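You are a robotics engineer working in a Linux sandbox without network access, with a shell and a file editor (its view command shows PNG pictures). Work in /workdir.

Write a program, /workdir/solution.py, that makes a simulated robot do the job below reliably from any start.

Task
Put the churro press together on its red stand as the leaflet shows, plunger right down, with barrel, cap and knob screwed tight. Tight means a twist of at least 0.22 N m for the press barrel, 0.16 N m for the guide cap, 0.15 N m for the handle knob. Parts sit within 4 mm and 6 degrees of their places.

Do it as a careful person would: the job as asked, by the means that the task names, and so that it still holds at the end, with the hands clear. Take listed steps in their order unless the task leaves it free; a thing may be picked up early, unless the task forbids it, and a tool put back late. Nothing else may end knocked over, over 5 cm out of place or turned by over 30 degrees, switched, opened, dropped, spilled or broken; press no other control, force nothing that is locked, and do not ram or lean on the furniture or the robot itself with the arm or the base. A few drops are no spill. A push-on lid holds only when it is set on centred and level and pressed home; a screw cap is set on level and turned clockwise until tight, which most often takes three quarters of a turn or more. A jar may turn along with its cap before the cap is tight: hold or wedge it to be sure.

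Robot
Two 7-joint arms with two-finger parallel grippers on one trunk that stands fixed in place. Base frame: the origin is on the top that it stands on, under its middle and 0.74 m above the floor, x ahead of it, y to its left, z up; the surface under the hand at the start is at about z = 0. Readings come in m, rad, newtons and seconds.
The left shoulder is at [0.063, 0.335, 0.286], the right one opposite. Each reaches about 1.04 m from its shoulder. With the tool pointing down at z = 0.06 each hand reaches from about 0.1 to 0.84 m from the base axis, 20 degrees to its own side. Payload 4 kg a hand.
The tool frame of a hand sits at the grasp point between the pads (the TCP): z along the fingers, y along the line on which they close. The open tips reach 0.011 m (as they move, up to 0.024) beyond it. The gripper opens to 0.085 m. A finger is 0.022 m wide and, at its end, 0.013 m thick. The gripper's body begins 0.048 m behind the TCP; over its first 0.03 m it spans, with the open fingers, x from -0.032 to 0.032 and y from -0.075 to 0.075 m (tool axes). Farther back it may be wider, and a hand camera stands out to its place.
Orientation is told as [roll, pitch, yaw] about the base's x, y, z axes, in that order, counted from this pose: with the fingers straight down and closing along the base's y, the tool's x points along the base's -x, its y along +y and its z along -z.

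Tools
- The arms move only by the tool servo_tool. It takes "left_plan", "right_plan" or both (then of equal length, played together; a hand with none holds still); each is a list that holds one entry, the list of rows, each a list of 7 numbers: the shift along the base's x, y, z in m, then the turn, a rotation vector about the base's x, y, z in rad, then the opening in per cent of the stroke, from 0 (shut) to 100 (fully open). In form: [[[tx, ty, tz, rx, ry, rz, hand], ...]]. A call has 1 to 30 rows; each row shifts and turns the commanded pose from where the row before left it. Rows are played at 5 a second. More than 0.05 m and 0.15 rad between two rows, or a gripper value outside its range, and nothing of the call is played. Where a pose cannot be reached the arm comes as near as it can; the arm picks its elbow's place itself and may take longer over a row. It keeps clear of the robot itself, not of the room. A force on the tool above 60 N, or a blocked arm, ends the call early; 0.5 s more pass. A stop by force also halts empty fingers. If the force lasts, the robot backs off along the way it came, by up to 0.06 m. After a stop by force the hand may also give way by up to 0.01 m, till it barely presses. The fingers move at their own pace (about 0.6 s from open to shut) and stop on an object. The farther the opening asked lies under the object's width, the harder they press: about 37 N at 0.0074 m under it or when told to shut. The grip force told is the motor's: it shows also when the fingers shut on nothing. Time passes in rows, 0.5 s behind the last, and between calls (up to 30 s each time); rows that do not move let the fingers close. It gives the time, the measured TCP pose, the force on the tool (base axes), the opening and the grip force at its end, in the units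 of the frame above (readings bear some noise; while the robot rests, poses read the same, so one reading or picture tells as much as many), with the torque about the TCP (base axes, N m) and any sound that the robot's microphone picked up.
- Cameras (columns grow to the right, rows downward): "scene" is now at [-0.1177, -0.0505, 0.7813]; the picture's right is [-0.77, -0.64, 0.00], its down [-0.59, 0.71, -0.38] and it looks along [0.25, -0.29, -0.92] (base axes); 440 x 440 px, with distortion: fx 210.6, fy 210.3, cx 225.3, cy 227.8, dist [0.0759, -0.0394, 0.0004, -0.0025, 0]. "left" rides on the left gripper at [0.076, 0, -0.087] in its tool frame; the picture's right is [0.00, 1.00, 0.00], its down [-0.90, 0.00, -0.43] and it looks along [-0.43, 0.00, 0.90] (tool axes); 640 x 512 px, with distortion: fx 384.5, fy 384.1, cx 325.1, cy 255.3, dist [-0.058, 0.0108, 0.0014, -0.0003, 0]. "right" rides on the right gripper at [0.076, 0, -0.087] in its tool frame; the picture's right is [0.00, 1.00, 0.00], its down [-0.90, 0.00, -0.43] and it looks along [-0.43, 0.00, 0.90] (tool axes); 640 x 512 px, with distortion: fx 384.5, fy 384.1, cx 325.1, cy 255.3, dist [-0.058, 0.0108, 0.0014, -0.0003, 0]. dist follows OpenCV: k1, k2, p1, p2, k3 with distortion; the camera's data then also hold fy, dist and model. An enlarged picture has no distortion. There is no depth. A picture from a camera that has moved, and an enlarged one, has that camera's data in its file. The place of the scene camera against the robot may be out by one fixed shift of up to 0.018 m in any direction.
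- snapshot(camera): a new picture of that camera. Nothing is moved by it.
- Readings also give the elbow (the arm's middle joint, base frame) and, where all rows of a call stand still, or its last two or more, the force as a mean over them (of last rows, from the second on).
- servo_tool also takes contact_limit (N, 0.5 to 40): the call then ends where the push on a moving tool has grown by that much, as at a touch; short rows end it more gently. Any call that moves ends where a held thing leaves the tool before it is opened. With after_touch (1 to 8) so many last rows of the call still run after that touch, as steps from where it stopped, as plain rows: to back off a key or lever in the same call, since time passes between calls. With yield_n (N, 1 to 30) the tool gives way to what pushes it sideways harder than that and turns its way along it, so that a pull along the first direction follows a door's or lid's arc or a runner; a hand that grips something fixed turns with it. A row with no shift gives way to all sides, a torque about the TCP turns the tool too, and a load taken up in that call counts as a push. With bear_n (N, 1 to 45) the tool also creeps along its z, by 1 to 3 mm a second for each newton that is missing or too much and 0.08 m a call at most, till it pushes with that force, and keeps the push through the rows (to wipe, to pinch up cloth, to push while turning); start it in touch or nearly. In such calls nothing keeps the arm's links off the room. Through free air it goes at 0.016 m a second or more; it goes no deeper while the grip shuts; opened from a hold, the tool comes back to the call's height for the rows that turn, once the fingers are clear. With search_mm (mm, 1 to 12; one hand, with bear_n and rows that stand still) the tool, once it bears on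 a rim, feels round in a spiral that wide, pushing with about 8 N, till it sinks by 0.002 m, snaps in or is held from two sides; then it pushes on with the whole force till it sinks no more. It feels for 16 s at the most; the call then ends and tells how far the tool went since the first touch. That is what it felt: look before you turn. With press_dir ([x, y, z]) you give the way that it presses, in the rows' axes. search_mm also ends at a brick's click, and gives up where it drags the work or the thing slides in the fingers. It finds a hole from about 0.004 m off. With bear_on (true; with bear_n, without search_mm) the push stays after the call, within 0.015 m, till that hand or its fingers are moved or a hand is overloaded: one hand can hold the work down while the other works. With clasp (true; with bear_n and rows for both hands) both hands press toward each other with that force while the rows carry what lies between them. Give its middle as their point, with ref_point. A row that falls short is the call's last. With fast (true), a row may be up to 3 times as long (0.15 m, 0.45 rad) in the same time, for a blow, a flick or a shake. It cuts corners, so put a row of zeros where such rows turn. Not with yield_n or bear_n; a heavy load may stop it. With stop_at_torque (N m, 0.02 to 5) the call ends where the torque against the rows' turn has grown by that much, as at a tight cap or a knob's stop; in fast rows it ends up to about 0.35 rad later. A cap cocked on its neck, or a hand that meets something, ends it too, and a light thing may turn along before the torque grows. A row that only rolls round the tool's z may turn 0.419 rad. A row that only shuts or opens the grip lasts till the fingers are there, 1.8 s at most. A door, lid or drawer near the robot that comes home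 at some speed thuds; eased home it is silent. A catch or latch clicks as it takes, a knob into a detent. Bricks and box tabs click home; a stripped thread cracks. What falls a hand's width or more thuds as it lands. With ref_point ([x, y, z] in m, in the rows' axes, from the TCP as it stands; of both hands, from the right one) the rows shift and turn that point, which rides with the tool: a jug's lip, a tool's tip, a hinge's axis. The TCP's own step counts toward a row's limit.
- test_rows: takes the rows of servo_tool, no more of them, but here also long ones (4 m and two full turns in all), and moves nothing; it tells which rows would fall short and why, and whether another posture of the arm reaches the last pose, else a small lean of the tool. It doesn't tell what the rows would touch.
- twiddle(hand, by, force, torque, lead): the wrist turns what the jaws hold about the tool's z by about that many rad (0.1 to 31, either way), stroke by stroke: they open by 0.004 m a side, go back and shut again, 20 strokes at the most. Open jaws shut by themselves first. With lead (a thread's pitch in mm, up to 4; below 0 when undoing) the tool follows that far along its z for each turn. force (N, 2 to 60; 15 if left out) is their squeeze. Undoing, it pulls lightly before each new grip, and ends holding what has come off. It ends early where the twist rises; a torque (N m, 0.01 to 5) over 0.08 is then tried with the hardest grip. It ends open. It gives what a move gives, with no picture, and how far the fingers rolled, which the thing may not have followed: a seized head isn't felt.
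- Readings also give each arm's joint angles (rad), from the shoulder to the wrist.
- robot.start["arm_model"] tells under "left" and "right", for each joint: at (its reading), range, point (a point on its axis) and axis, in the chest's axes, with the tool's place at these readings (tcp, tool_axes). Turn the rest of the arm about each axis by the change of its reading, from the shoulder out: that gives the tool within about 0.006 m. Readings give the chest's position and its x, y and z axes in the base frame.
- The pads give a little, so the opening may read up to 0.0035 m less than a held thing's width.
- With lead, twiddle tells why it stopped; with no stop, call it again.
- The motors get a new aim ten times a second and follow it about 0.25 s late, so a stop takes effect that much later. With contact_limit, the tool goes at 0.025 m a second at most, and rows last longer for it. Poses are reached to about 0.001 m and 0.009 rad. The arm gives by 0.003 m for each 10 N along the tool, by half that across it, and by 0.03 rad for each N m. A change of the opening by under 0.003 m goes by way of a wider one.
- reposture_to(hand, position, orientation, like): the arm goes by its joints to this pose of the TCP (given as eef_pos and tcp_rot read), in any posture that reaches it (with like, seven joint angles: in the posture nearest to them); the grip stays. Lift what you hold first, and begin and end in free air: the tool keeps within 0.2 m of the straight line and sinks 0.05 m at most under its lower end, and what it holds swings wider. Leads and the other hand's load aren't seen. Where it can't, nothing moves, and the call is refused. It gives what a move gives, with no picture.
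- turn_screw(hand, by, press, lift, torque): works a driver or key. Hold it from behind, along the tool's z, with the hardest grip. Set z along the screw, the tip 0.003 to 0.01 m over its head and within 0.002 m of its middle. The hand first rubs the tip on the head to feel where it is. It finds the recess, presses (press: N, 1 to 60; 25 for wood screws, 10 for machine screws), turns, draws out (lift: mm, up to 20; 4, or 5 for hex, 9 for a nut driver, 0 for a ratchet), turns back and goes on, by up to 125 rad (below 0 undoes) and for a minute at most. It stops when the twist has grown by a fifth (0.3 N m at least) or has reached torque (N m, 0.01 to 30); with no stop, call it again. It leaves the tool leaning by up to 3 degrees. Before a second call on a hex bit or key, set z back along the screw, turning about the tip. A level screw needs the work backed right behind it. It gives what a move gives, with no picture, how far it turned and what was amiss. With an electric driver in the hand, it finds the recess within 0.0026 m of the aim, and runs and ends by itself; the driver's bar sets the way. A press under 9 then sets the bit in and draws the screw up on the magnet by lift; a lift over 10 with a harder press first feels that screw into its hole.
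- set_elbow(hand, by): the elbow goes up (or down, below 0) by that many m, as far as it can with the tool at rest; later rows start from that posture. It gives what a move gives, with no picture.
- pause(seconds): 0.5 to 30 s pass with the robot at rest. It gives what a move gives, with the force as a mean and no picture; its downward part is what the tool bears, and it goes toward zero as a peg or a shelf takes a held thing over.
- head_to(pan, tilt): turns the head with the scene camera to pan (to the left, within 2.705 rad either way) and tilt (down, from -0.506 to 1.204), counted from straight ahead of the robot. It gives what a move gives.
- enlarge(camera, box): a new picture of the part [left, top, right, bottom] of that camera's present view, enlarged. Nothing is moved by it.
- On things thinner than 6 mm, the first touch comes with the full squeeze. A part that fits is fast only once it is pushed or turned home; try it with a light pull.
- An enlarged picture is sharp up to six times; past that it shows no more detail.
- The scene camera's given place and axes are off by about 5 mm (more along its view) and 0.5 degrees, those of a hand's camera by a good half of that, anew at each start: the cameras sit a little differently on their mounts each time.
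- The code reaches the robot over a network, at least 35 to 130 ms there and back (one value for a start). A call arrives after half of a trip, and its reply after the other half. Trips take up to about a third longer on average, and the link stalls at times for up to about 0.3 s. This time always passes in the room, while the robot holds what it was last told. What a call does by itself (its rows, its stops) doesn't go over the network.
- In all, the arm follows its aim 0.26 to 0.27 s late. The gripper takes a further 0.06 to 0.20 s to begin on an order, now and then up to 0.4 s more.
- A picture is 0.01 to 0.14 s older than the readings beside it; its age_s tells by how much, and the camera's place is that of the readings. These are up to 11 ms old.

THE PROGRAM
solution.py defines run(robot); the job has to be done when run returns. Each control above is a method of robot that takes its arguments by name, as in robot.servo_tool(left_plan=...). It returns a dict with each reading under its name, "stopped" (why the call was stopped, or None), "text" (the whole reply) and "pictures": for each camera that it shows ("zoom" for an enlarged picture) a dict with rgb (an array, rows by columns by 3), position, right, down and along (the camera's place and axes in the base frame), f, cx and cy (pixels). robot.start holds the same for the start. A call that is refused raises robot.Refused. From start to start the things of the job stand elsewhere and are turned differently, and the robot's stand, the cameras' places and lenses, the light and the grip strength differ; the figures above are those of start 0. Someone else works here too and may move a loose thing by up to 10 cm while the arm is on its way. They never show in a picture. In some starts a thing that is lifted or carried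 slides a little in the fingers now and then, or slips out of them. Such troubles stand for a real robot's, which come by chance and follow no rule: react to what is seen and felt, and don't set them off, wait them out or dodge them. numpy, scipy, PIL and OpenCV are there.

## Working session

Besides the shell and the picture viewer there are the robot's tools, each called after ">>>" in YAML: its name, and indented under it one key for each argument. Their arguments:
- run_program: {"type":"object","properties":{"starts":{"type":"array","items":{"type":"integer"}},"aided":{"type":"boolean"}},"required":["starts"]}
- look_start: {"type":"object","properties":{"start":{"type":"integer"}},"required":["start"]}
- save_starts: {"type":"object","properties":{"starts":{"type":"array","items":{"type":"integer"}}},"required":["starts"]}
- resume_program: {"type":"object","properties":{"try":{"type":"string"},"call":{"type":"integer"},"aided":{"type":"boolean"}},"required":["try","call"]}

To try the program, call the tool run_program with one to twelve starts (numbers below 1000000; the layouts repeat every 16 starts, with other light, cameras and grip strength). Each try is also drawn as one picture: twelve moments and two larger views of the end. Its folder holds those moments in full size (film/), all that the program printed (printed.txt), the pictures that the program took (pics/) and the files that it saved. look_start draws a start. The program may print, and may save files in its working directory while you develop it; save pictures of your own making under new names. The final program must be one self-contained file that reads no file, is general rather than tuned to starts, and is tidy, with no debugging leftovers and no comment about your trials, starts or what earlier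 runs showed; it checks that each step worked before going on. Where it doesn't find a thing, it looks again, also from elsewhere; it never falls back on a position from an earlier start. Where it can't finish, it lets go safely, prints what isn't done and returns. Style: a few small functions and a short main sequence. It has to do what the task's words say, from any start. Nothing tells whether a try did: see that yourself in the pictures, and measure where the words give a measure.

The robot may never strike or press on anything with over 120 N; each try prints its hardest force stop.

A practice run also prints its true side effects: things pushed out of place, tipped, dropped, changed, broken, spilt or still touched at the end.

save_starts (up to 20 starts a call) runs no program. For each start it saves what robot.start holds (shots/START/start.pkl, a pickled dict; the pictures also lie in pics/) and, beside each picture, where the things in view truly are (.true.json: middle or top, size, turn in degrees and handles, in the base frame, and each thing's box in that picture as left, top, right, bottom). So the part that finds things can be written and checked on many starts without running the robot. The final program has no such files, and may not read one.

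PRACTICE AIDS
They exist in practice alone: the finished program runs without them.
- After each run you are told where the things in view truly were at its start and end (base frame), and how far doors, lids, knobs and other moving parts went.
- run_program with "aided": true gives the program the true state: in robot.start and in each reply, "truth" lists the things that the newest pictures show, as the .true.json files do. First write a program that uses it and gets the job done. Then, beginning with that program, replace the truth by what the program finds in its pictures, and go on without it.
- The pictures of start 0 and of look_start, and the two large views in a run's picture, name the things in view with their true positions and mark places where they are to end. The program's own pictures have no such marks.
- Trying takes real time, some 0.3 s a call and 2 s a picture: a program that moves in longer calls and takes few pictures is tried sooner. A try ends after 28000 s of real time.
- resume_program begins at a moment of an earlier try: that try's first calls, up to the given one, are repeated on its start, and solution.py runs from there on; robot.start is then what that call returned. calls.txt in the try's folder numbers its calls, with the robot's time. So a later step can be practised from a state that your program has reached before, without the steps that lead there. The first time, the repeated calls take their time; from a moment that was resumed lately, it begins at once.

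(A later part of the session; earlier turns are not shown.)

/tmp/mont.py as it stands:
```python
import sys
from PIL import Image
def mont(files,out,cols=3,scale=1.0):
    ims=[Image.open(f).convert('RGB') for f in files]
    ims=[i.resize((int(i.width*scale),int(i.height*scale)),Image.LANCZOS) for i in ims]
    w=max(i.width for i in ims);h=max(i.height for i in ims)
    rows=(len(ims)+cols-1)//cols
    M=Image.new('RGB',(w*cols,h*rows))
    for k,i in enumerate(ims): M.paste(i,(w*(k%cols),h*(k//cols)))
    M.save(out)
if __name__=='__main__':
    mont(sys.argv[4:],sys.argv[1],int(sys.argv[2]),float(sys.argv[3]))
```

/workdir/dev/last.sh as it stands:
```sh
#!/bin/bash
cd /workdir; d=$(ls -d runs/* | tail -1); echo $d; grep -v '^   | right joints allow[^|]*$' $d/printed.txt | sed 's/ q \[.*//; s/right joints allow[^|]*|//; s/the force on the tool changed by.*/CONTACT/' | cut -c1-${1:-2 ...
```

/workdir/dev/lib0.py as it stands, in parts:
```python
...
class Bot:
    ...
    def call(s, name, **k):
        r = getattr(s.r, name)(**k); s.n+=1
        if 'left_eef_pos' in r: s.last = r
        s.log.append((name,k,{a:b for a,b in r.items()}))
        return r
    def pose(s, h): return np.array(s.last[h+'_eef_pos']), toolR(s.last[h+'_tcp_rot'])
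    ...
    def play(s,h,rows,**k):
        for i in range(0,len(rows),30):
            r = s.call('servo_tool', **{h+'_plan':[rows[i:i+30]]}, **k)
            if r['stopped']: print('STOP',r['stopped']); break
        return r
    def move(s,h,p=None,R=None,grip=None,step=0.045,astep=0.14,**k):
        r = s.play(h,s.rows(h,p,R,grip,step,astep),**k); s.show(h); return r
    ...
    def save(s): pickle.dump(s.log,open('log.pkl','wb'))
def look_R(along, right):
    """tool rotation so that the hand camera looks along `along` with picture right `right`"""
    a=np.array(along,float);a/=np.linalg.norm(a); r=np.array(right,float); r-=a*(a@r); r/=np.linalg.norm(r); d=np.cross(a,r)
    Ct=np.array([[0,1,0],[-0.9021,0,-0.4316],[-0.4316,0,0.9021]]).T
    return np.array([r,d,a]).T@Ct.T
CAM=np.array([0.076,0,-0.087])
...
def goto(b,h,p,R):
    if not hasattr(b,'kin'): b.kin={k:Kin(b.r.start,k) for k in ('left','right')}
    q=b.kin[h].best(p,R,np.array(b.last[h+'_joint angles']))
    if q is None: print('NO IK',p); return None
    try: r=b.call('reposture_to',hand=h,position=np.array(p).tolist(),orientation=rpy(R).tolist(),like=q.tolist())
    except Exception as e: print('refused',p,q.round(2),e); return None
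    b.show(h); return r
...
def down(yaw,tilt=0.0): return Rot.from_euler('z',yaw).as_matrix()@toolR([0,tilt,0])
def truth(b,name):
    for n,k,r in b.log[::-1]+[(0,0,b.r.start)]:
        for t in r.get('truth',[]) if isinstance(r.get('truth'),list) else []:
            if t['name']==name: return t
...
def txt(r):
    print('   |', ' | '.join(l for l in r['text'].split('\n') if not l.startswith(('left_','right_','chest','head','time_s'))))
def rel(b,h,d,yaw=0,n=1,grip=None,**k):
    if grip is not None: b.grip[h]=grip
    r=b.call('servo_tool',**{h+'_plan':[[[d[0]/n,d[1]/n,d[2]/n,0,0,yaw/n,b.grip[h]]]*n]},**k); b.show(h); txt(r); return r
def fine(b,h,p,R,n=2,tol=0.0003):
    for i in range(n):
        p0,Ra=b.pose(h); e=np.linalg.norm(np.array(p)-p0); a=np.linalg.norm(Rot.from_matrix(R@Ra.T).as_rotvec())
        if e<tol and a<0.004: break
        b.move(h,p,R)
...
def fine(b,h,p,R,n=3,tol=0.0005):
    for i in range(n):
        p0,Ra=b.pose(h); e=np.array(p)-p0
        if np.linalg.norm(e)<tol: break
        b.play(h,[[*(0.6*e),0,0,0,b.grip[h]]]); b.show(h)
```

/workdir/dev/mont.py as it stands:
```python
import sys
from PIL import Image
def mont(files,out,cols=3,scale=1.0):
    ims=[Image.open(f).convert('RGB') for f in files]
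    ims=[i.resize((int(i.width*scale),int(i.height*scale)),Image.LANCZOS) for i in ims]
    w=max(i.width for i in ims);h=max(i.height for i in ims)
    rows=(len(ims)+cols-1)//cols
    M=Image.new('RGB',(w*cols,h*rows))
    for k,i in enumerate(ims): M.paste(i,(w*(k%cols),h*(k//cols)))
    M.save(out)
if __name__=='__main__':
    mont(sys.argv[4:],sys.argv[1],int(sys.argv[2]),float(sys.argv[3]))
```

View /tmp/m.png

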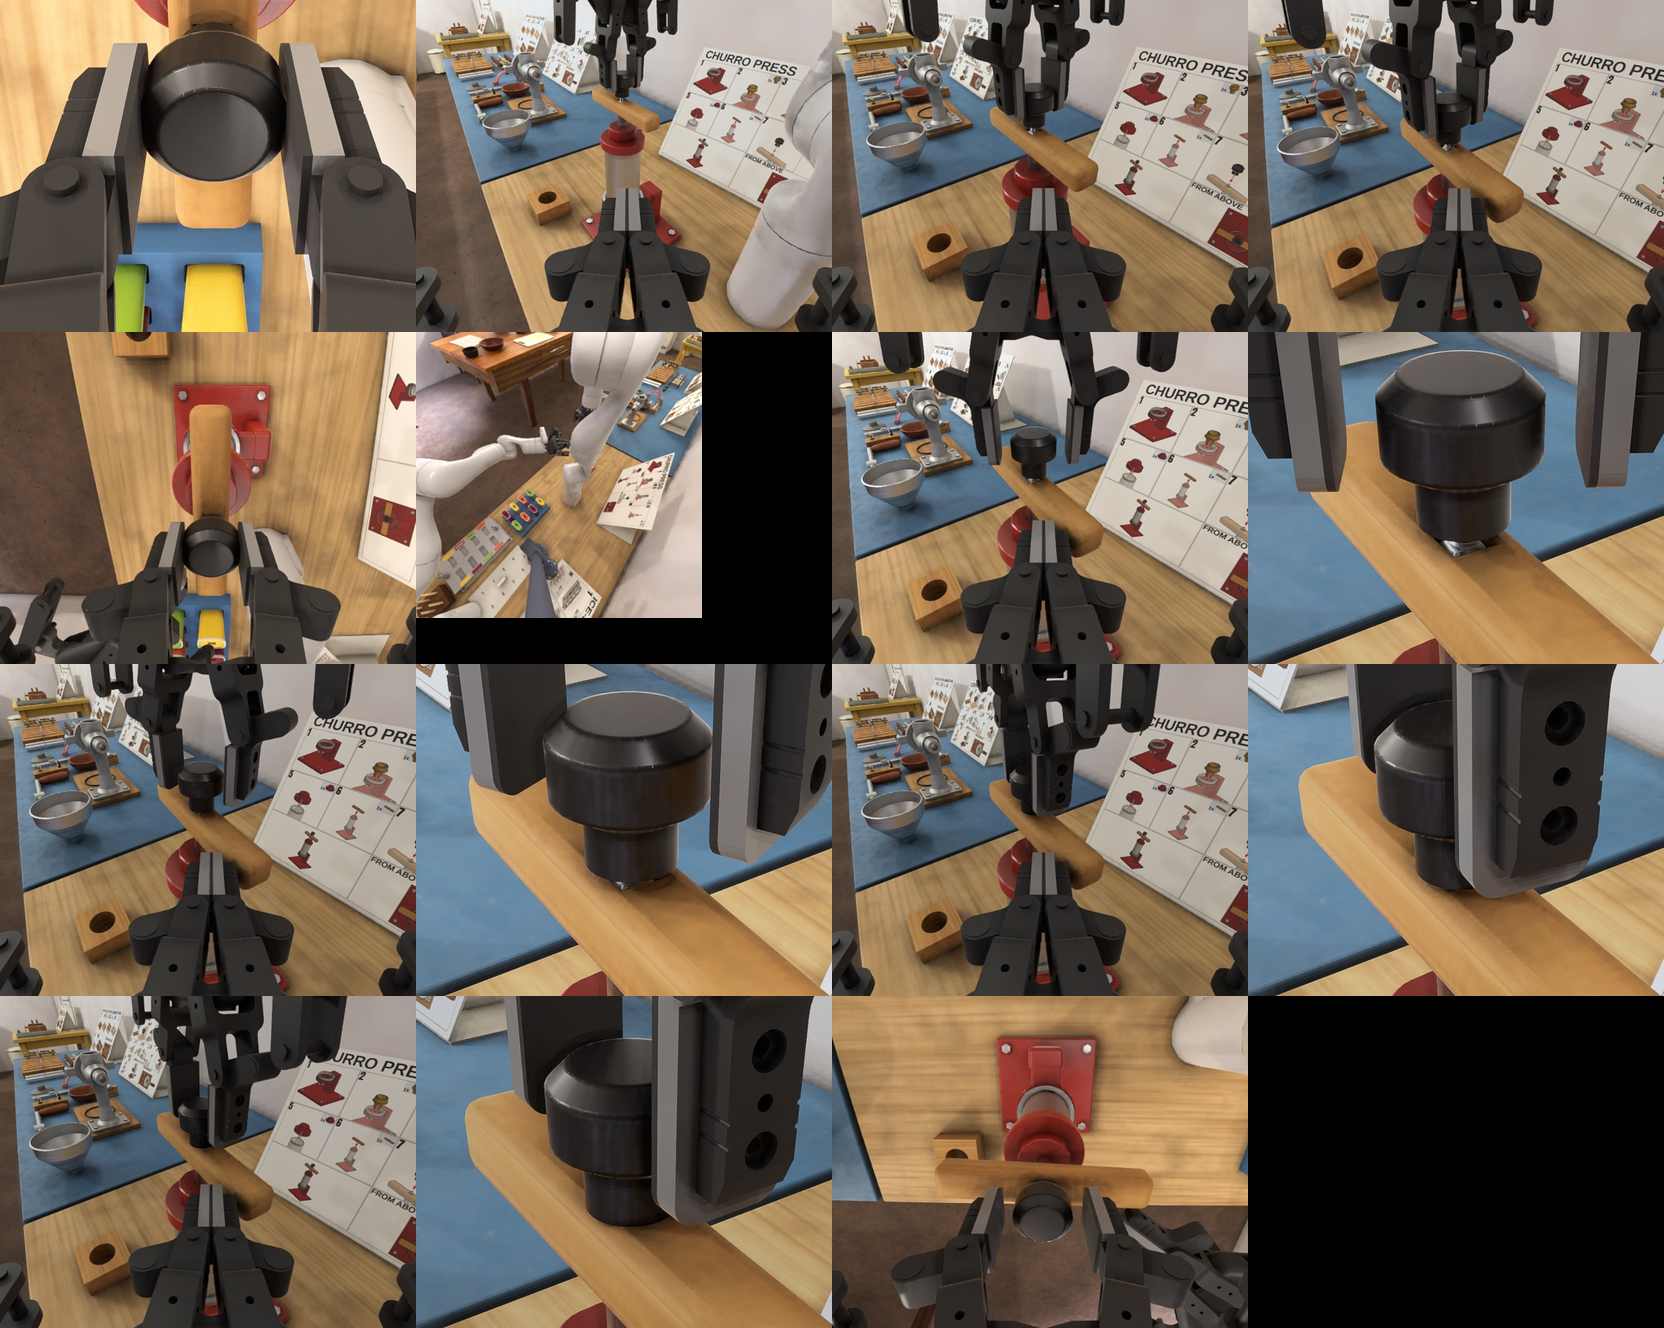

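```bash
cd /workdir; cat > /tmp/body.py <<'E'
ring=np.array([0.158,-0.550])
def tr(b,*names):
    return [(n,truth(b,n)['centre'],truth(b,n)['yaw'],truth(b,n)['tilt']) for n in names if truth(b,n)]
def probe(b,h,name,off,ztop,zin,yaw=np.pi/2,search=True):
    R=down(yaw); p=np.array([*(ring+np.array(off)*1e-3),ztop])
    b.quiet=True
    b.move(h,p,R); fine(b,h,p,R,n=3,tol=0.0003); p0=b.pose(h)[0]
    n=int(np.ceil((ztop-zin+0.004)/0.004))
    r=b.play(h,[[0,0,-0.004,0,0,0,0]]*n,contact_limit=4)
    p1=b.pose(h)[0]
    print(name,'off',((p0[:2]-ring)*1e3).round(1),'yaw',round(np.degrees(yaw)),'-> at',((p1[:2]-ring)*1e3).round(1),'above in',round((p1[2]-zin)*1e3,1),'F',r[h+'_ft_force'],'t',r['time_s'])
    if p1[2]-zin>0.0012 and search:
        r=b.play(h,[[0,0,0,0,0,0,0]]*3,bear_n=6,search_mm=4); p1=b.pose(h)[0]
        print('      search -> at',((p1[:2]-ring)*1e3).round(1),'above in',round((p1[2]-zin)*1e3,1),'F',r[h+'_ft_force'],'t',r['time_s']); txt(r)
    b.call('snapshot',camera='left'); print('      ',tr(b,name,'plunger'))
    b.move(h,[*p1[:2],ztop],R,step=0.02)
def aside(b,h,xy,z):
    R=down(np.pi/2); b.move(h,[*xy,0.33],R); b.move(h,[*xy,z+0.01],R); b.play(h,[[0,0,-0.004,0,0,0,0]]*5,contact_limit=4); rel(b,h,[0,0,0],grip=100); b.move(h,[*xy,0.33],R)
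def run(robot):
    b=Bot(robot); h='right'; b.grip[h]=0; L='left'
    Bot.show=lambda s,h:None
    r=b.call('pause',seconds=0.5)
    R=down(np.pi/2)
    b.move(h,[*ring,0.312],R)
    for cp,tg in (([0.55,-0.30,0.42],[0.158,-0.55,0.42]),([0.40,-0.33,0.33],[0.158,-0.55,0.27])):
        d=np.array(tg)-cp; Rl=look_R(d,np.cross(d,[0,0,1])); goto(b,L,cp-Rl@CAM,Rl); b.call('snapshot',camera=L)
        if cp[0]>0.5:
            b.move(h,[*ring,0.34],down(0.56)); b.call('snapshot',camera=L); b.move(h,[*ring,0.34],down(2.13)); b.call('snapshot',camera=L); b.move(h,[*ring,0.312],R)
    for off in ((0,0),(0,1),(0,2),(0,3)): probe(b,h,'handle knob',off,0.312,0.302)
    aside(b,h,[0.287,-0.45],0.033)
    b.move(h,[*ring,0.33],R,grip=50); b.move(h,[*ring,0.270],R); fine(b,h,[*ring,0.270],R); rel(b,h,[0,0,0],grip=0); b.move(h,[*ring,0.302],R,step=0.01)
    for off,dy in (((0,0),0),((0,1),0),((0,2),0),((2,0),0),((0,3),0),((0,0),0.14),((0,0),0.3)): probe(b,h,'cross handle',off,0.302,0.270,np.pi/2+dy,search=dy==0)
    aside(b,h,[0.331,-0.574],0.026)
    b.move(h,[*ring,0.33],R,grip=70); b.move(h,[*ring,0.234],R); fine(b,h,[*ring,0.234],R)
    for i in range(3):
        r=b.call('twiddle',hand=h,by=-18,force=25,lead=-2); txt(r); print(b.pose(h)[0],r[h+'_width'])
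        if r[h+'_gripper_force']>5: break
    b.grip[h]=0
    b.move(h,[*ring,0.305],R,step=0.01)
    for off in ((0,0),(0,1),(0,2),(2,0),(0,3)): probe(b,h,'guide cap',off,0.305,0.239)
    b.save()
E
cat dev/kin.py dev/lib0.py /tmp/body.py > solution.py
```

```text
(no output)
```

>>> resume_program:
  try: "013_start12"
  call: 195
  aided: true

```text
start 12: the program ran to its end; ended at 819 s after 160 calls; force stops 2, the hardest at 78 N; side effects: churro knob on the floor; churro cap is still touched; picture: runs/017_start12/film.png
truly, at the start (base frame, m): star nozzle middle [0.149, -0.723, 0.025], turned 166.0 degrees; plunger middle [0.008, -0.508, 0.083], turned 168.0 degrees; cross handle middle [0.331, -0.574, 0.01], turned -103.0 degrees; press barrel middle [0.026, -0.653, 0.058], turned -148.0 degrees; guide cap middle [0.266, -0.357, 0.015], turned 43.0 degrees; nozzle rest middle [0.248, -0.69, 0.017], turned 90.0 degrees; hibiscus mould middle [0.238, -0.027, 0.053], turned 90.0 degrees; pineapple mould middle [0.238, -0.079, 0.053], turned 90.0 degrees; mamey mould middle [0.238, -0.131, 0.053], turned 90.0 degrees; lime mould middle [0.238, -0.183, 0.053], turned 90.0 degrees; lime mould middle [0.158, -0.027, 0.053], turned 90.0 degrees; mamey mould middle [0.158, -0.079, 0.053], turned 90.0 degrees
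truly, at the end (base frame, m): star nozzle middle [0.158, -0.55, 0.082], turned 166.0 degrees; plunger middle [0.158, -0.55, 0.189], turned -85.0 degrees; cross handle middle [0.158, -0.55, 0.254], turned 11.0 degrees; press barrel middle [0.158, -0.55, 0.153], turned 33.0 degrees; guide cap middle [0.158, -0.55, 0.222], turned 77.0 degrees; handle knob middle [0.601, 0.589, -0.725], turned 129.0 degrees; nozzle rest middle [0.248, -0.69, 0.017], turned 90.0 degrees; leaflet middle [-0.2, -0.527, 0.133], turned 98.0 degrees; hibiscus mould middle [0.238, -0.027, 0.053], turned 90.0 degrees; pineapple mould middle [0.238, -0.079, 0.053], turned 90.0 degrees; mamey mould middle [0.238, -0.131, 0.053], turned 90.0 degrees; pineapple mould middle [0.158, -0.183, 0.053], turned 90.0 degrees; lime mould middle [0.238, -0.183, 0.053], turned 90.0 degrees; lime mould middle [0.158, -0.027, 0.053], turned 90.0 degrees; mamey mould middle [0.158, -0.079, 0.053], turned 90.0 degrees
.0011, -0.0062, -0.003] | stops so far: 3, the hardest at 78 N
       [('guide cap', [0.158, -0.55, 0.222], 74.0, 0)]
STOP stopped in row 6 (right hand): the force on the tool changed by as much as was asked; the commanded pose now lies on the row's line, as far along as the tool got
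guide cap off [1.6 5.7] yaw 90 -> at [2.4 4.2] above in 13.0 F [0.6, -1.0, 0.5] t 765.7
      search -> at [1.6 1.1] above in 9.8 F [5.7, -4.0, 4.1] t 782.9
   | right hand out of reach, approached as far as the arm can: row 3 (row 3: joint 6, 7 at its end (1 is at the shoulder); short by 0.0 m and 0.0 rad) | right joints allow a turn about the tool's z of: [6.283, 0.0] | the right tool went since the first touch: [-0.0005, -0.0032, -0.0031] | stops so far: 3, the hardest at 78 N
       [('guide cap', [0.158, -0.55, 0.222], 75.0, 0)]
STOP stopped in row 5 (right hand): the force on the tool changed by as much as was asked; the commanded pose now lies on the row's line, as far along as the tool got
guide cap off [2.5 6.1] yaw 90 -> at [4.1 5.4] above in 12.2 F [0.3, -0.1, -0.7] t 788.5
STOP stopped in row 3 (right hand): it sank and bears again, or is held from two sides; the commanded pose is now the measured one
      search -> at [2.7 1.6] above in 9.3 F [-1.0, 1.5, 0.9] t 795.2
   | right hand out of reach, approached as far as the arm can: row 3 (row 3: joint 6, 7 at its end (1 is at the shoulder); short by 0.0 m and 0.0 rad) | right joints allow a turn about the tool's z of: [6.283, 0.0] | the right tool went since the first touch: [-0.0014, -0.0037, -0.0026] | stops so far: 3, the hardest at 78 N | stopped in row 3 (right hand): it sank and bears again, or is held from two sides; the commanded pose is now the measured one
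       [('guide cap', [0.158, -0.55, 0.222], 76.0, 0)]
STOP stopped in row 5 (right hand): the force on the tool changed by as much as was asked; the commanded pose now lies on the row's line, as far along as the tool got
guide cap off [3.9 6.7] yaw 90 -> at [3.9 5.4] above in 11.5 F [0.1, -0.4, -0.7] t 800.9
      search -> at [3.8 2.4] above in 8.7 F [-0.5, 0.0, 8.3] t 818.3
   | right hand out of reach, approached as far as the arm can: row 3 (row 3: joint 6, 7 at its end (1 is at the shoulder); short by 0.0 m and 0.0 rad) | right joints allow a turn about the tool's z of: [6.283, 0.0] | the right tool went since the first touch: [-0.0001, -0.0011, -0.0013] | stops so far: 3, the hardest at 78 N
       [('guide cap', [0.158, -0.55, 0.222], 77.0, 0)]
```

```bash
cd /workdir; dev/last.sh 260 | grep -v '^STOP'; python3 dev/mont.py /tmp/m2.png 3 0.9 $(ls runs/017*/pics/*left.png | head -6)
```

```text
runs/017_start12
NO IK [ 0.4561729  -0.35983871  0.3889896 ]
refused [ 0.32314841 -0.39986508  0.27941796] [ 0.83  1.53  0.    0.38 -1.82  1.66  1.9 ] it found no way there; nothing moved
handle knob off [-0.6 -0.6] yaw 90 -> at [-0.3 -0.6] above in 0.2 F [-0.1, 0.2, -2.7] t 379.9
       [('handle knob', [0.157, -0.55, 0.284], 153.0, 0)]
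handle knob off [0.1 0.5] yaw 90 -> at [0.4 0.5] above in 0.0 F [-0.7, 0.0, -2.7] t 385.6
       [('handle knob', [0.159, -0.55, 0.284], 153.0, 0)]
handle knob off [0.  1.7] yaw 90 -> at [1.  2.5] above in 1.8 F [0.2, 0.2, 0.0] t 391.1
      search -> at [-0.8 -1. ] above in 0.0 F [0.4, 0.4, 1.2] t 398.6
   |  the right tool went since the first touch: [-0.0019, -0.0033, -0.0019] | stopped in row 3 (right hand): it sank and bears again, or is held from two sides; the commanded pose is now the measured one
       [('handle knob', [0.157, -0.551, 0.284], 153.0, 0)]
handle knob off [0.3 2.8] yaw 90 -> at [0.3 2.9] above in 1.9 F [0.6, 0.2, 0.3] t 404.1
      search -> at [-0.6 -0.8] above in 0.1 F [0.8, 0.5, 1.1] t 410.6
   |  the right tool went since the first touch: [-0.001, -0.0036, -0.0017] | stopped in row 3 (right hand): it sank and bears again, or is held from two sides; the commanded pose is now the measured one
       [('handle knob', [0.157, -0.551, 0.284], 154.0, 0)]
   |  heard: thud | stops so far: 2, the hardest at 78 N
   |  stops so far: 3, the hardest at 78 N
cross handle off [-0.2 -0.6] yaw 90 -> at [-0.2 -0.7] above in 30.6 F [-0.6, -1.7, -3.7] t 431.5
      search -> at [-0.9 -2.4] above in 17.9 F [0.3, 0.0, 0.6] t 437.7
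   |  the right tool went since the first touch: [-0.0012, -0.0007, -0.0001] | stops so far: 3, the hardest at 78 N | stopped in row 3 (right hand): it sank and bears again, or is held from two sides; the commanded pose is now the measured one
       [('cross handle', [0.157, -0.551, 0.254], 4.0, 0)]
cross handle off [0.2 0.1] yaw 90 -> at [ 0.1 -0.3] above in 31.7 F [0.5, -0.8, -2.6] t 442.7
      search -> at [ 0.5 -0.8] above in 17.9 F [-0.5, -0.9, -0.7] t 454.1
   |  the right tool went since the first touch: [-0.0001, 0.0007, 0.0] | stops so far: 3, the hardest at 78 N | stopped in row 3 (right hand): it sank and bears again, or is held from two sides; the commanded pose is now the measured one
       [('cross handle', [0.158, -0.55, 0.254], 10.0, 0)]
cross handle off [-0.1  0.4] yaw 90 -> at [0.  0.3] above in 31.6 F [0.3, -1.4, -2.3] t 459.9
      search -> at [-0.2 -0.2] above in 17.7 F [-0.4, -0.4, -2.7] t 467.8
   |  the right tool went since the first touch: [-0.0006, 0.0007, 0.0001] | stops so far: 3, the hardest at 78 N | stopped in row 3 (right hand): it sank and bears again, or is held from two sides; the commanded pose is now the measured one
       [('cross handle', [0.157, -0.549, 0.254], 13.0, 1)]
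cross handle off [ 1.1 -0.4] yaw 90 -> at [ 1.4 -0.5] above in 31.7 F [-4.3, -2.3, -1.9] t 473.0
      search -> at [ 0.6 -2. ] above in 17.9 F [-0.1, 0.5, -2.1] t 476.6
   |  the right tool went since the first touch: [-0.001, -0.0015, -0.0137] | stops so far: 3, the hardest at 78 N | stopped in row 3 (right hand): it sank and bears again, or is held from two sides; the commanded pose is now the measured one
       [('cross handle', [0.158, -0.55, 0.254], 14.0, 0)]
cross handle off [0.  0.6] yaw 90 -> at [-0.2  0.6] above in 31.8 F [-0.3, -1.0, -3.0] t 481.6
      search -> at [-0.8  0.2] above in 18.0 F [-0.5, -0.6, -2.6] t 490.2
   |  the right tool went since the first touch: [-0.0009, 0.0004, 0.0003] | stops so far: 3, the hardest at 78 N | stopped in row 3 (right hand): it sank and bears again, or is held from two sides; the commanded pose is now the measured one
       [('cross handle', [0.157, -0.549, 0.254], 15.0, 1)]
cross handle off [ 0.1 -0.3] yaw 98 -> at [-0.1 -0.3] above in 17.9 F [1.2, -4.1, -2.9] t 496.0
       [('cross handle', [0.157, -0.549, 0.254], 22.0, 1)]
cross handle off [-0.1 -0.1] yaw 107 -> at [-0.1 -0.3] above in 17.8 F [0.1, -2.2, -1.7] t 501.9
       [('cross handle', [0.157, -0.549, 0.254], 31.0, 1)]
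   |  stops so far: 3, the hardest at 78 N
   | stops so far: 3, the hardest at 78 N | fingers rolled: -14.329 | strokes: 6
[ 0.1577 -0.5498  0.2393] 0.0552
   | stops so far: 3, the hardest at 78 N | fingers rolled: -9.442 | strokes: 6
[ 0.1581 -0.5499  0.2453] 0.0552
   | stops so far: 3, the hardest at 78 N | fingers rolled: -12.566 | strokes: 5 | stopped: it has come off its thread and is still held
[ 0.1563 -0.5518  0.2526] 0.0367
guide cap off [1.  4.4] yaw 90 -> at [0.8 3.9] above in 20.3 F [0.7, 0.3, -2.7] t 731.2
      search -> at [-0.4 -0.2] above in 9.5 F [-0.1, -0.4, -2.1] t 736.9
   |  the right tool went since the first touch: [-0.0012, -0.0042, -0.0109] | stops so far: 3, the hardest at 78 N | stopped in row 3 (right hand): it sank and bears again, or is held from two sides; the commanded pose is now the measured one
       [('guide cap', [0.158, -0.55, 0.222], 73.0, 0)]
guide cap off [1.8 4.8] yaw 90 -> at [2.1 5.8] above in 11.7 F [0.0, -0.2, -1.0] t 742.7
      search -> at [0.6 0.1] above in 8.8 F [2.6, 13.4, 3.2] t 759.9
   |  the right tool went since the first touch: [-0.0011, -0.0062, -0.003] | stops so far: 3, the hardest at 78 N
       [('guide cap', [0.158, -0.55, 0.222], 74.0, 0)]
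guide cap off [1.6 5.7] yaw 90 -> at [2.4 4.2] above in 13.0 F [0.6, -1.0, 0.5] t 765.7
      search -> at [1.6 1.1] above in 9.8 F [5.7, -4.0, 4.1] t 782.9
   | right hand out of reach, approached as far as the arm can: row 3 (row 3: joint 6, 7 at its end (1 is at the shoulder); short by 0.0 m and 0.0 rad) |  the right tool went since the first touch: [-0.0005, -0.0032, -0.0031] | stops so far: 3, the hardest at 
       [('guide cap', [0.158, -0.55, 0.222], 75.0, 0)]
guide cap off [2.5 6.1] yaw 90 -> at [4.1 5.4] above in 12.2 F [0.3, -0.1, -0.7] t 788.5
      search -> at [2.7 1.6] above in 9.3 F [-1.0, 1.5, 0.9] t 795.2
   | right hand out of reach, approached as far as the arm can: row 3 (row 3: joint 6, 7 at its end (1 is at the shoulder); short by 0.0 m and 0.0 rad) |  the right tool went since the first touch: [-0.0014, -0.0037, -0.0026] | stops so far: 3, the hardest at 
       [('guide cap', [0.158, -0.55, 0.222], 76.0, 0)]
guide cap off [3.9 6.7] yaw 90 -> at [3.9 5.4] above in 11.5 F [0.1, -0.4, -0.7] t 800.9
      search -> at [3.8 2.4] above in 8.7 F [-0.5, 0.0, 8.3] t 818.3
   | right hand out of reach, approached as far as the arm can: row 3 (row 3: joint 6, 7 at its end (1 is at the shoulder); short by 0.0 m and 0.0 rad) |  the right tool went since the first touch: [-0.0001, -0.0011, -0.0013] | stops so far: 3, the hardest at 
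       [('guide cap', [0.158, -0.55, 0.222], 77.0, 0)]
354 819.1 s servo_tool
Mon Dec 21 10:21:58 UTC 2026
```

View /workdir/runs/017_start12/film.png

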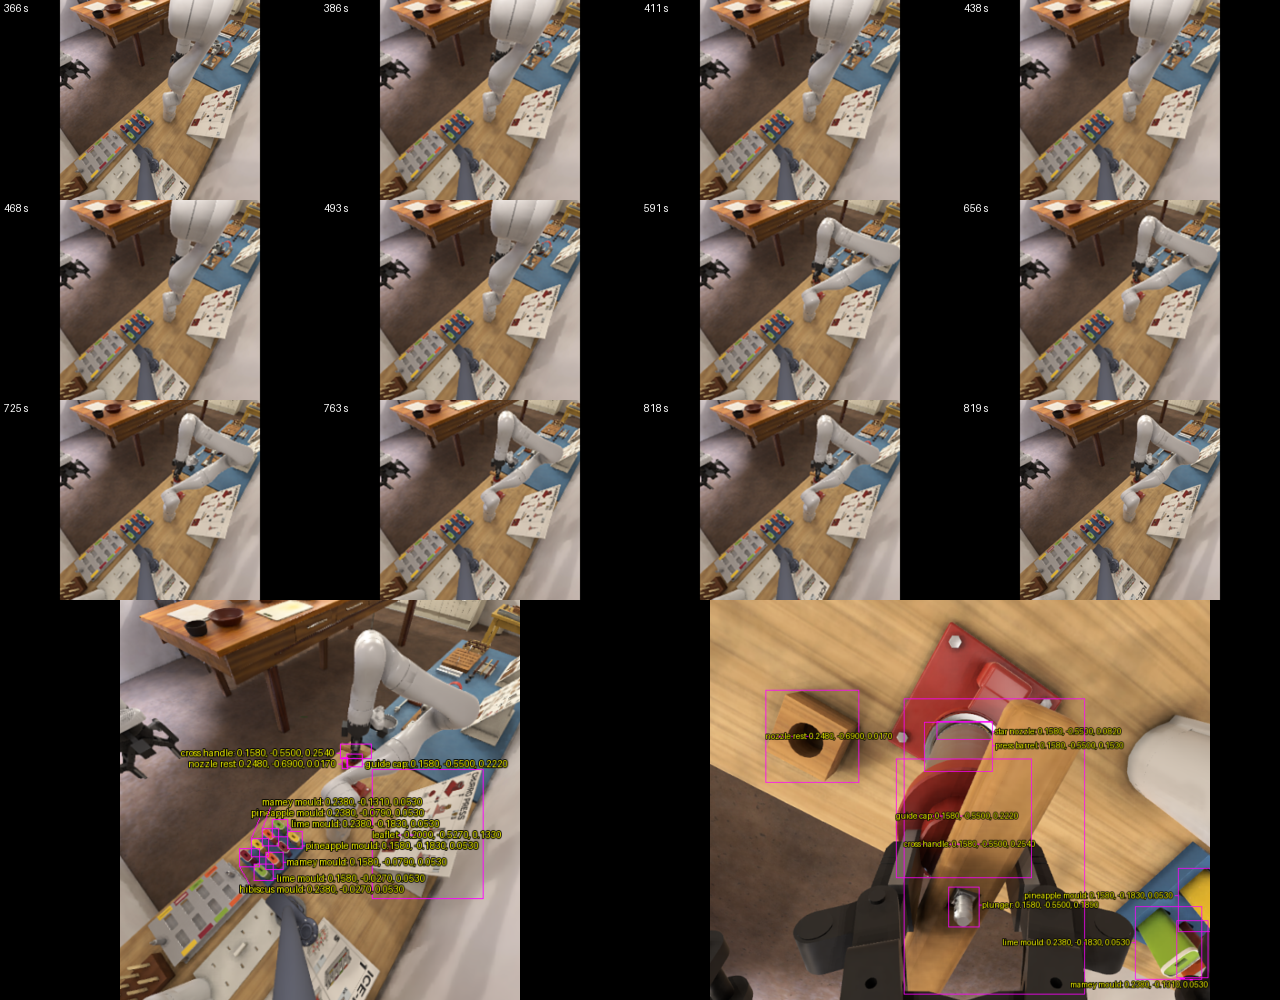

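```bash
cd /workdir; python3 - <<'E'
import pickle,numpy as np
L=pickle.load(open('runs/017_start12/log.pkl','rb'))
for i,(n,k,r) in enumerate(L[:60]):
    pl=k.get('right_plan')
    print(i,n,(len(pl[0]),np.round(pl[0][0],4).tolist()) if pl else '',r.get('time_s'),r.get('right_eef_pos'),r.get('right_tcp_rot'),r.get('right_width'),r.get('right_ft_force'),r.get('right_joint angles'),(r.get('stopped') or '')[:80])
E
```

```text
0 pause  367.7 [0.1583, -0.5501, 0.302] [0.0, 0.0, 1.571] 0.0302 [0.5, -0.6, 0.7] [-0.661, -0.171, 0.412, 2.019, 0.072, 1.279, -0.524] 
1 servo_tool (1, [-0.0003, 0.0001, 0.01, 0.0, 0.0, -0.0002, 0.0]) 368.4 [0.1569, -0.5495, 0.3117] [-0.003, 0.002, 1.573] 0.0302 [1.5, 0.0, -2.9] [-0.661, -0.185, 0.41, 1.995, 0.073, 1.312, -0.524] 
2 snapshot  None None None None None None 
3 servo_tool (8, [0.0001, -0.0001, 0.0035, 0.0004, 0.0002, -0.1266, 0.0]) 370.7 [0.1594, -0.5508, 0.3412] [0.011, 0.0, 0.56] 0.0297 [-0.9, 0.3, -2.3] [-0.799, -0.171, 0.284, 1.897, 0.049, 1.419, -1.51] 
4 snapshot  None None None None None None 
5 servo_tool (12, [-0.0001, 0.0001, -0.0001, -0.0002, -0.001, 0.1308, 0.0]) 373.8 [0.1575, -0.5504, 0.3393] [-0.007, -0.004, 2.126] 0.0297 [-0.7, -0.7, -2.0] [-0.548, -0.204, 0.49, 1.913, 0.089, 1.414, 0.002] 
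6 snapshot  None None None None None None 
7 servo_tool (4, [0.0001, 0.0001, -0.0068, -0.0015, 0.0014, -0.1388, 0.0]) 375.2 [0.1574, -0.5492, 0.3121] [-0.003, 0.002, 1.576] 0.0297 [0.1, -0.8, -2.3] [-0.644, -0.187, 0.422, 1.995, 0.075, 1.314, -0.525] 
8 snapshot  None None None None None None 
9 servo_tool (1, [0.0006, -0.0008, -0.0001, 0.002, 0.003, -0.0052, 0.0]) 376.2 [0.1584, -0.5498, 0.3123] [0.002, -0.005, 1.567] 0.0297 [0.2, 0.1, -2.9] [-0.644, -0.176, 0.422, 1.986, 0.073, 1.323, -0.531] 
10 servo_tool (1, [-0.0002, -0.0001, -0.0002, 0.0, 0.0, 0.0, 0.0]) 376.9 [0.1583, -0.5498, 0.3122] [0.002, -0.005, 1.567] 0.0297 [-0.1, 0.5, -1.9] [-0.644, -0.176, 0.422, 1.986, 0.073, 1.321, -0.531] 
11 servo_tool (1, [-0.0002, -0.0001, -0.0001, 0.0, 0.0, 0.0, 0.0]) 377.7 [0.1576, -0.5494, 0.3117] [0.002, -0.003, 1.567] 0.0297 [0.4, 0.0, -1.5] [-0.646, -0.18, 0.422, 1.991, 0.075, 1.318, -0.532] 
12 servo_tool (1, [0.0002, -0.0004, 0.0002, 0.0, 0.0, 0.0, 0.0]) 378.5 [0.1574, -0.5506, 0.312] [0.002, -0.007, 1.567] 0.0297 [-0.4, -1.0, -1.2] [-0.646, -0.175, 0.428, 1.986, 0.072, 1.321, -0.525] 
13 servo_tool (4, [0.0, 0.0, -0.004, 0.0, 0.0, 0.0, 0.0]) 379.9 [0.1577, -0.5506, 0.3022] [0.002, -0.005, 1.567] 0.0297 [-0.1, 0.2, -2.7] [-0.648, -0.168, 0.431, 2.014, 0.072, 1.286, -0.524] stopped in row 4 (right hand): the force on the tool changed by as much as was a
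14 snapshot  None None None None None None 
15 servo_tool (1, [0.0, 0.0, 0.0098, -0.005, -0.002, 0.0038, 0.0]) 380.8 [0.1574, -0.5498, 0.3111] [0.0, 0.004, 1.576] 0.0297 [-0.4, 1.4, -2.5] [-0.642, -0.183, 0.421, 1.997, 0.079, 1.311, -0.527] 
16 servo_tool (1, [0.0006, 0.0008, 0.0009, 0.004, 0.0, -0.0052, 0.0]) 381.6 [0.1582, -0.5494, 0.3128] [0.0, 0.003, 1.567] 0.0297 [-0.2, 0.4, -2.7] [-0.644, -0.185, 0.417, 1.991, 0.079, 1.316, -0.541] 
17 servo_tool (1, [-0.0001, 0.0002, -0.0005, 0.0, 0.0, 0.0, 0.0]) 382.4 [0.1582, -0.5493, 0.3126] [0.0, 0.002, 1.567] 0.0297 [-0.9, 0.0, -1.7] [-0.644, -0.183, 0.417, 1.991, 0.079, 1.316, -0.539] 
18 servo_tool (1, [-0.0001, 0.0002, -0.0004, 0.0, 0.0, 0.0, 0.0]) 383.3 [0.1581, -0.5494, 0.3117] [0.0, 0.002, 1.567] 0.0297 [0.1, 0.5, -2.4] [-0.644, -0.183, 0.417, 1.995, 0.079, 1.314, -0.539] 
19 servo_tool (1, [-0.0001, 0.0002, 0.0002, 0.0, 0.0, 0.0, 0.0]) 384.1 [0.1581, -0.5495, 0.3118] [0.0, 0.002, 1.567] 0.0297 [-0.3, -0.2, -2.0] [-0.644, -0.183, 0.417, 1.995, 0.079, 1.314, -0.539] 
20 servo_tool (4, [0.0, 0.0, -0.004, 0.0, 0.0, 0.0, 0.0]) 385.6 [0.1584, -0.5495, 0.302] [0.0, 0.003, 1.567] 0.0297 [-0.7, 0.0, -2.7] [-0.644, -0.175, 0.422, 2.019, 0.077, 1.279, -0.536] stopped in row 4 (right hand): the force on the tool changed by as much as was a
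21 snapshot  None None None None None None 
22 servo_tool (1, [0.0, 0.0, 0.01, 0.003, -0.0, 0.0038, 0.0]) 386.4 [0.158, -0.5494, 0.3126] [0.003, 0.0, 1.576] 0.0297 [0.4, -1.1, -2.4] [-0.641, -0.182, 0.419, 1.99, 0.079, 1.319, -0.532] 
23 servo_tool (1, [0.0, 0.0014, -0.0006, 0.0, -0.003, -0.0052, 0.0]) 387.4 [0.1582, -0.5483, 0.3119] [0.0, 0.002, 1.565] 0.0297 [-2.1, -2.7, -1.0] [-0.642, -0.185, 0.415, 1.995, 0.079, 1.316, -0.545] 
24 servo_tool (1, [-0.0001, 0.0002, 0.0001, 0.0, 0.0, 0.0, 0.0]) 388.2 [0.1583, -0.5483, 0.3119] [0.0, 0.002, 1.565] 0.0297 [-1.5, -4.1, -1.6] [-0.642, -0.185, 0.415, 1.995, 0.079, 1.316, -0.545] 
25 servo_tool (1, [-0.0002, 0.0002, 0.0001, 0.0, 0.0, 0.0, 0.0]) 389.0 [0.1581, -0.5483, 0.3118] [0.0, 0.002, 1.565] 0.0297 [0.7, -4.1, -1.4] [-0.642, -0.185, 0.417, 1.995, 0.079, 1.314, -0.543] 
26 servo_tool (1, [-0.0001, 0.0002, 0.0001, 0.0, 0.0, 0.0, 0.0]) 389.8 [0.158, -0.5483, 0.3118] [-0.002, 0.002, 1.565] 0.0297 [1.1, -4.2, -1.8] [-0.642, -0.185, 0.417, 1.995, 0.077, 1.314, -0.543] 
27 servo_tool (4, [0.0, 0.0, -0.004, 0.0, 0.0, 0.0, 0.0]) 391.1 [0.159, -0.5475, 0.3038] [-0.003, -0.005, 1.567] 0.0297 [0.2, 0.2, 0.0] [-0.644, -0.176, 0.424, 2.016, 0.07, 1.292, -0.534] stopped in row 4 (right hand): the force on the tool changed by as much as was a
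28 servo_tool (3, [0, 0, 0, 0, 0, 0, 0]) 398.6 [0.1572, -0.551, 0.302] [-0.005, -0.014, 1.564] 0.0297 [0.4, 0.4, 1.2] [-0.649, -0.164, 0.443, 2.012, 0.061, 1.288, -0.51] stopped in row 3 (right hand): it sank and bears again, or is held from two side
29 snapshot  None None None None None None 
30 servo_tool (1, [0.0, 0.0, 0.01, -0.014, 0.005, 0.0068, 0.0]) 399.5 [0.1566, -0.5505, 0.3114] [-0.007, -0.005, 1.564] 0.0297 [1.9, 2.6, -0.1] [-0.646, -0.18, 0.435, 1.991, 0.068, 1.316, -0.52] 
31 servo_tool (1, [0.0014, 0.0035, 0.0006, -0.005, 0.007, 0.0068, 0.0]) 400.3 [0.1581, -0.5485, 0.3117] [0.005, 0.007, 1.573] 0.0297 [0.2, -2.4, -2.2] [-0.639, -0.187, 0.412, 1.997, 0.084, 1.314, -0.546] 
32 servo_tool (1, [-0.0001, 0.0009, 0.0002, 0.0, 0.0, 0.0, 0.0]) 401.1 [0.1585, -0.547, 0.3126] [0.008, 0.007, 1.574] 0.0297 [-0.5, 0.5, -0.3] [-0.637, -0.188, 0.405, 1.995, 0.087, 1.319, -0.555] 
33 servo_tool (1, [-0.0003, 0.0, -0.0004, 0.0, 0.0, 0.0, 0.0]) 401.9 [0.1583, -0.5472, 0.3115] [0.008, 0.007, 1.574] 0.0297 [0.9, 0.1, 0.7] [-0.637, -0.187, 0.405, 1.998, 0.087, 1.314, -0.553] 
34 servo_tool (1, [-0.0002, 0.0001, 0.0003, 0.0, 0.0, 0.0, 0.0]) 402.6 [0.1583, -0.5472, 0.3116] [0.008, 0.007, 1.574] 0.0297 [-0.2, 0.5, -0.8] [-0.637, -0.187, 0.405, 1.998, 0.087, 1.316, -0.553] 
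35 servo_tool (4, [0.0, 0.0, -0.004, 0.0, 0.0, 0.0, 0.0]) 404.1 [0.1583, -0.5471, 0.3039] [0.008, 0.007, 1.574] 0.0297 [0.6, 0.2, 0.3] [-0.639, -0.182, 0.408, 2.019, 0.087, 1.288, -0.552] stopped in row 4 (right hand): the force on the tool changed by as much as was a
36 servo_tool (3, [0, 0, 0, 0, 0, 0, 0]) 410.6 [0.1574, -0.5508, 0.3021] [0.0, -0.005, 1.578] 0.0297 [0.8, 0.5, 1.1] [-0.644, -0.168, 0.435, 2.014, 0.072, 1.285, -0.511] stopped in row 3 (right hand): it sank and bears again, or is held from two side
37 snapshot  None None None None None None 
38 servo_tool (1, [0.0, 0.0, 0.0099, -0.005, -0.0, -0.0072, 0.0]) 411.5 [0.1576, -0.5507, 0.311] [-0.002, -0.002, 1.569] 0.0297 [-0.4, 1.5, -1.9] [-0.644, -0.178, 0.429, 1.991, 0.073, 1.314, -0.525] 
39 servo_tool (4, [0.0323, 0.0252, 0.0048, -0.0005, 0.0005, 0.0004, 0.0]) 412.8 [0.1765, -0.5419, 0.3205] [0.131, 0.122, 1.604] 0.0302 [0.2, 0.3, 0.4] [-0.572, -0.185, 0.22, 1.991, 0.225, 1.337, -0.81] stopped in row 4 (right hand): the arm was blocked; the commanded pose is now th
40 servo_tool (7, [0.0158, 0.0131, -0.0396, 0.0177, -0.0184, -0.0036, 0.0]) 413.9 [0.1971, -0.5283, 0.2777] [0.157, 0.133, 1.583] 0.0302 [0.2, -0.1, -0.2] [-0.538, -0.115, 0.154, 2.087, 0.234, 1.213, -0.967] stopped in row 3 (right hand): the force on the tool passed its limit at 78 N (t
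41 servo_tool (5, [0.0, 0.0, -0.004, 0.0, 0.0, 0.0, 0.0]) 415.5 [0.1966, -0.5285, 0.2587] [0.159, 0.133, 1.583] 0.0302 [1.5, 0.1, 0.3] [-0.539, -0.093, 0.155, 2.136, 0.239, 1.145, -0.979] 
42 servo_tool (1, [0.0, 0.0, 0.0, 0.0, 0.0, 0.0, 100.0]) 416.9 [0.1964, -0.528, 0.2587] [0.157, 0.129, 1.585] 0.0856 [-0.3, -0.8, -1.1] [-0.539, -0.094, 0.159, 2.136, 0.236, 1.145, -0.972] 
43 servo_tool (4, [0.0226, 0.0195, 0.0178, 0.0325, -0.039, -0.001, 100.0]) 418.3 [0.2863, -0.4513, 0.3299] [0.002, 0.002, 1.573] 0.0856 [-0.2, -1.0, -0.2] [-0.435, -0.124, 0.051, 1.899, 0.009, 1.367, -1.086] 
44 servo_tool (4, [-0.0321, -0.0247, 0.0, 0.0005, -0.0005, -0.0006, 50.0]) 420.5 [0.1592, -0.5495, 0.3295] [-0.003, -0.003, 1.566] 0.0429 [-0.1, 0.2, -0.1] [-0.62, -0.192, 0.431, 1.941, 0.077, 1.377, -0.546] 
45 servo_tool (2, [-0.0006, -0.0003, -0.0298, -0.0015, 0.0015, 0.0024, 50.0]) 421.5 [0.1592, -0.5521, 0.2846] [-0.005, 0.005, 1.576] 0.0444 [-1.2, 5.1, 38.3] [-0.625, -0.157, 0.456, 2.065, 0.072, 1.213, -0.515] 
46 servo_tool (1, [-0.0007, 0.0013, -0.0088, 0.0, 0.0, 0.0, 50.0]) 422.8 [0.1584, -0.5515, 0.2842] [-0.009, 0.005, 1.576] 0.0456 [-2.4, 7.1, 56.2] [-0.627, -0.161, 0.459, 2.07, 0.07, 1.21, -0.51] 
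47 servo_tool (1, [-0.0002, 0.0009, -0.0085, 0.0, 0.0, 0.0, 50.0]) 423.6 [0.1588, -0.5518, 0.2849] [-0.007, 0.002, 1.576] 0.0424 [-0.5, 1.5, 7.7] [-0.625, -0.159, 0.459, 2.063, 0.07, 1.216, -0.511] stopped in row 1 (right hand): the force on the tool passed its limit at 73 N (t
48 servo_tool (1, [-0.0005, 0.0011, -0.0089, 0.0, 0.0, 0.0, 50.0]) 424.9 [0.1576, -0.5523, 0.2846] [-0.007, 0.007, 1.574] 0.0448 [-2.4, 2.8, 29.1] [-0.625, -0.161, 0.461, 2.068, 0.072, 1.211, -0.511] 
49 servo_tool (1, [0.0, 0.0, 0.0, 0.0, 0.0, 0.0, 0.0]) 426.3 [0.1582, -0.5526, 0.287] [-0.009, 0.01, 1.573] 0.0055 [-2.3, 2.9, 33.9] [-0.625, -0.166, 0.457, 2.063, 0.075, 1.215, -0.517] 
50 servo_tool (2, [-0.0001, 0.0013, 0.0075, 0.005, 0.0045, -0.0011, 0.0]) 427.3 [0.1581, -0.5515, 0.2874] [0.002, 0.009, 1.573] 0.0055 [2.1, -9.3, -6.7] [-0.623, -0.164, 0.449, 2.059, 0.082, 1.225, -0.531] 
51 servo_tool (1, [-0.0001, 0.0015, 0.0146, 0.009, -0.002, -0.0022, 0.0]) 428.1 [0.1578, -0.5513, 0.3009] [0.0, 0.0, 1.573] 0.0055 [0.9, -13.1, -10.5] [-0.621, -0.171, 0.45, 2.019, 0.077, 1.278, -0.525] 
52 servo_tool (1, [0.0001, 0.0008, 0.0007, 0.0, 0.0, 0.0, 0.0]) 428.9 [0.1577, -0.5513, 0.301] [-0.002, 0.0, 1.573] 0.0055 [2.2, -15.2, -10.6] [-0.623, -0.173, 0.45, 2.019, 0.077, 1.278, -0.525] 
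53 servo_tool (1, [0.0002, 0.0008, 0.0006, 0.0, 0.0, 0.0, 0.0]) 429.7 [0.1578, -0.5512, 0.3012] [0.0, 0.002, 1.571] 0.0055 [0.8, -15.3, -11.1] [-0.621, -0.173, 0.447, 2.021, 0.079, 1.278, -0.529] 
54 servo_tool (1, [0.0001, 0.0007, 0.0005, 0.0, 0.0, 0.0, 0.0]) 430.5 [0.1578, -0.5506, 0.3017] [0.002, 0.002, 1.571] 0.0055 [-0.6, -16.5, -11.9] [-0.621, -0.175, 0.445, 2.019, 0.08, 1.281, -0.534] 
55 servo_tool (9, [0.0, 0.0, -0.004, 0.0, 0.0, 0.0, 0.0]) 431.5 [0.1578, -0.5507, 0.3006] [0.002, 0.003, 1.569] 0.0055 [-0.6, -1.7, -3.7] [-0.621, -0.175, 0.443, 2.025, 0.082, 1.274, -0.538] stopped in row 2 (right hand): the force on the tool changed by as much as was a
56 servo_tool (3, [0, 0, 0, 0, 0, 0, 0]) 437.7 [0.1571, -0.5524, 0.2879] [-0.01, 0.002, 1.573] 0.0055 [0.3, 0.0, 0.6] [-0.627, -0.162, 0.464, 2.058, 0.07, 1.225, -0.506] stopped in row 3 (right hand): it sank and bears again, or is held from two side
57 snapshot  None None None None None None 
58 servo_tool (1, [0.0, 0.0, 0.0141, 0.002, 0.01, -0.0022, 0.0]) 438.6 [0.157, -0.5532, 0.3006] [0.002, -0.002, 1.572] 0.0055 [1.5, 2.2, -2.1] [-0.623, -0.166, 0.456, 2.016, 0.077, 1.278, -0.518] 
59 servo_tool (1, [0.001, 0.0042, 0.0014, -0.002, -0.002, -0.0012, 0.0]) 439.4 [0.1571, -0.5508, 0.3024] [0.002, 0.005, 1.571] 0.0055 [1.4, -4.1, -4.7] [-0.621, -0.178, 0.442, 2.019, 0.086, 1.281, -0.538] 
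```

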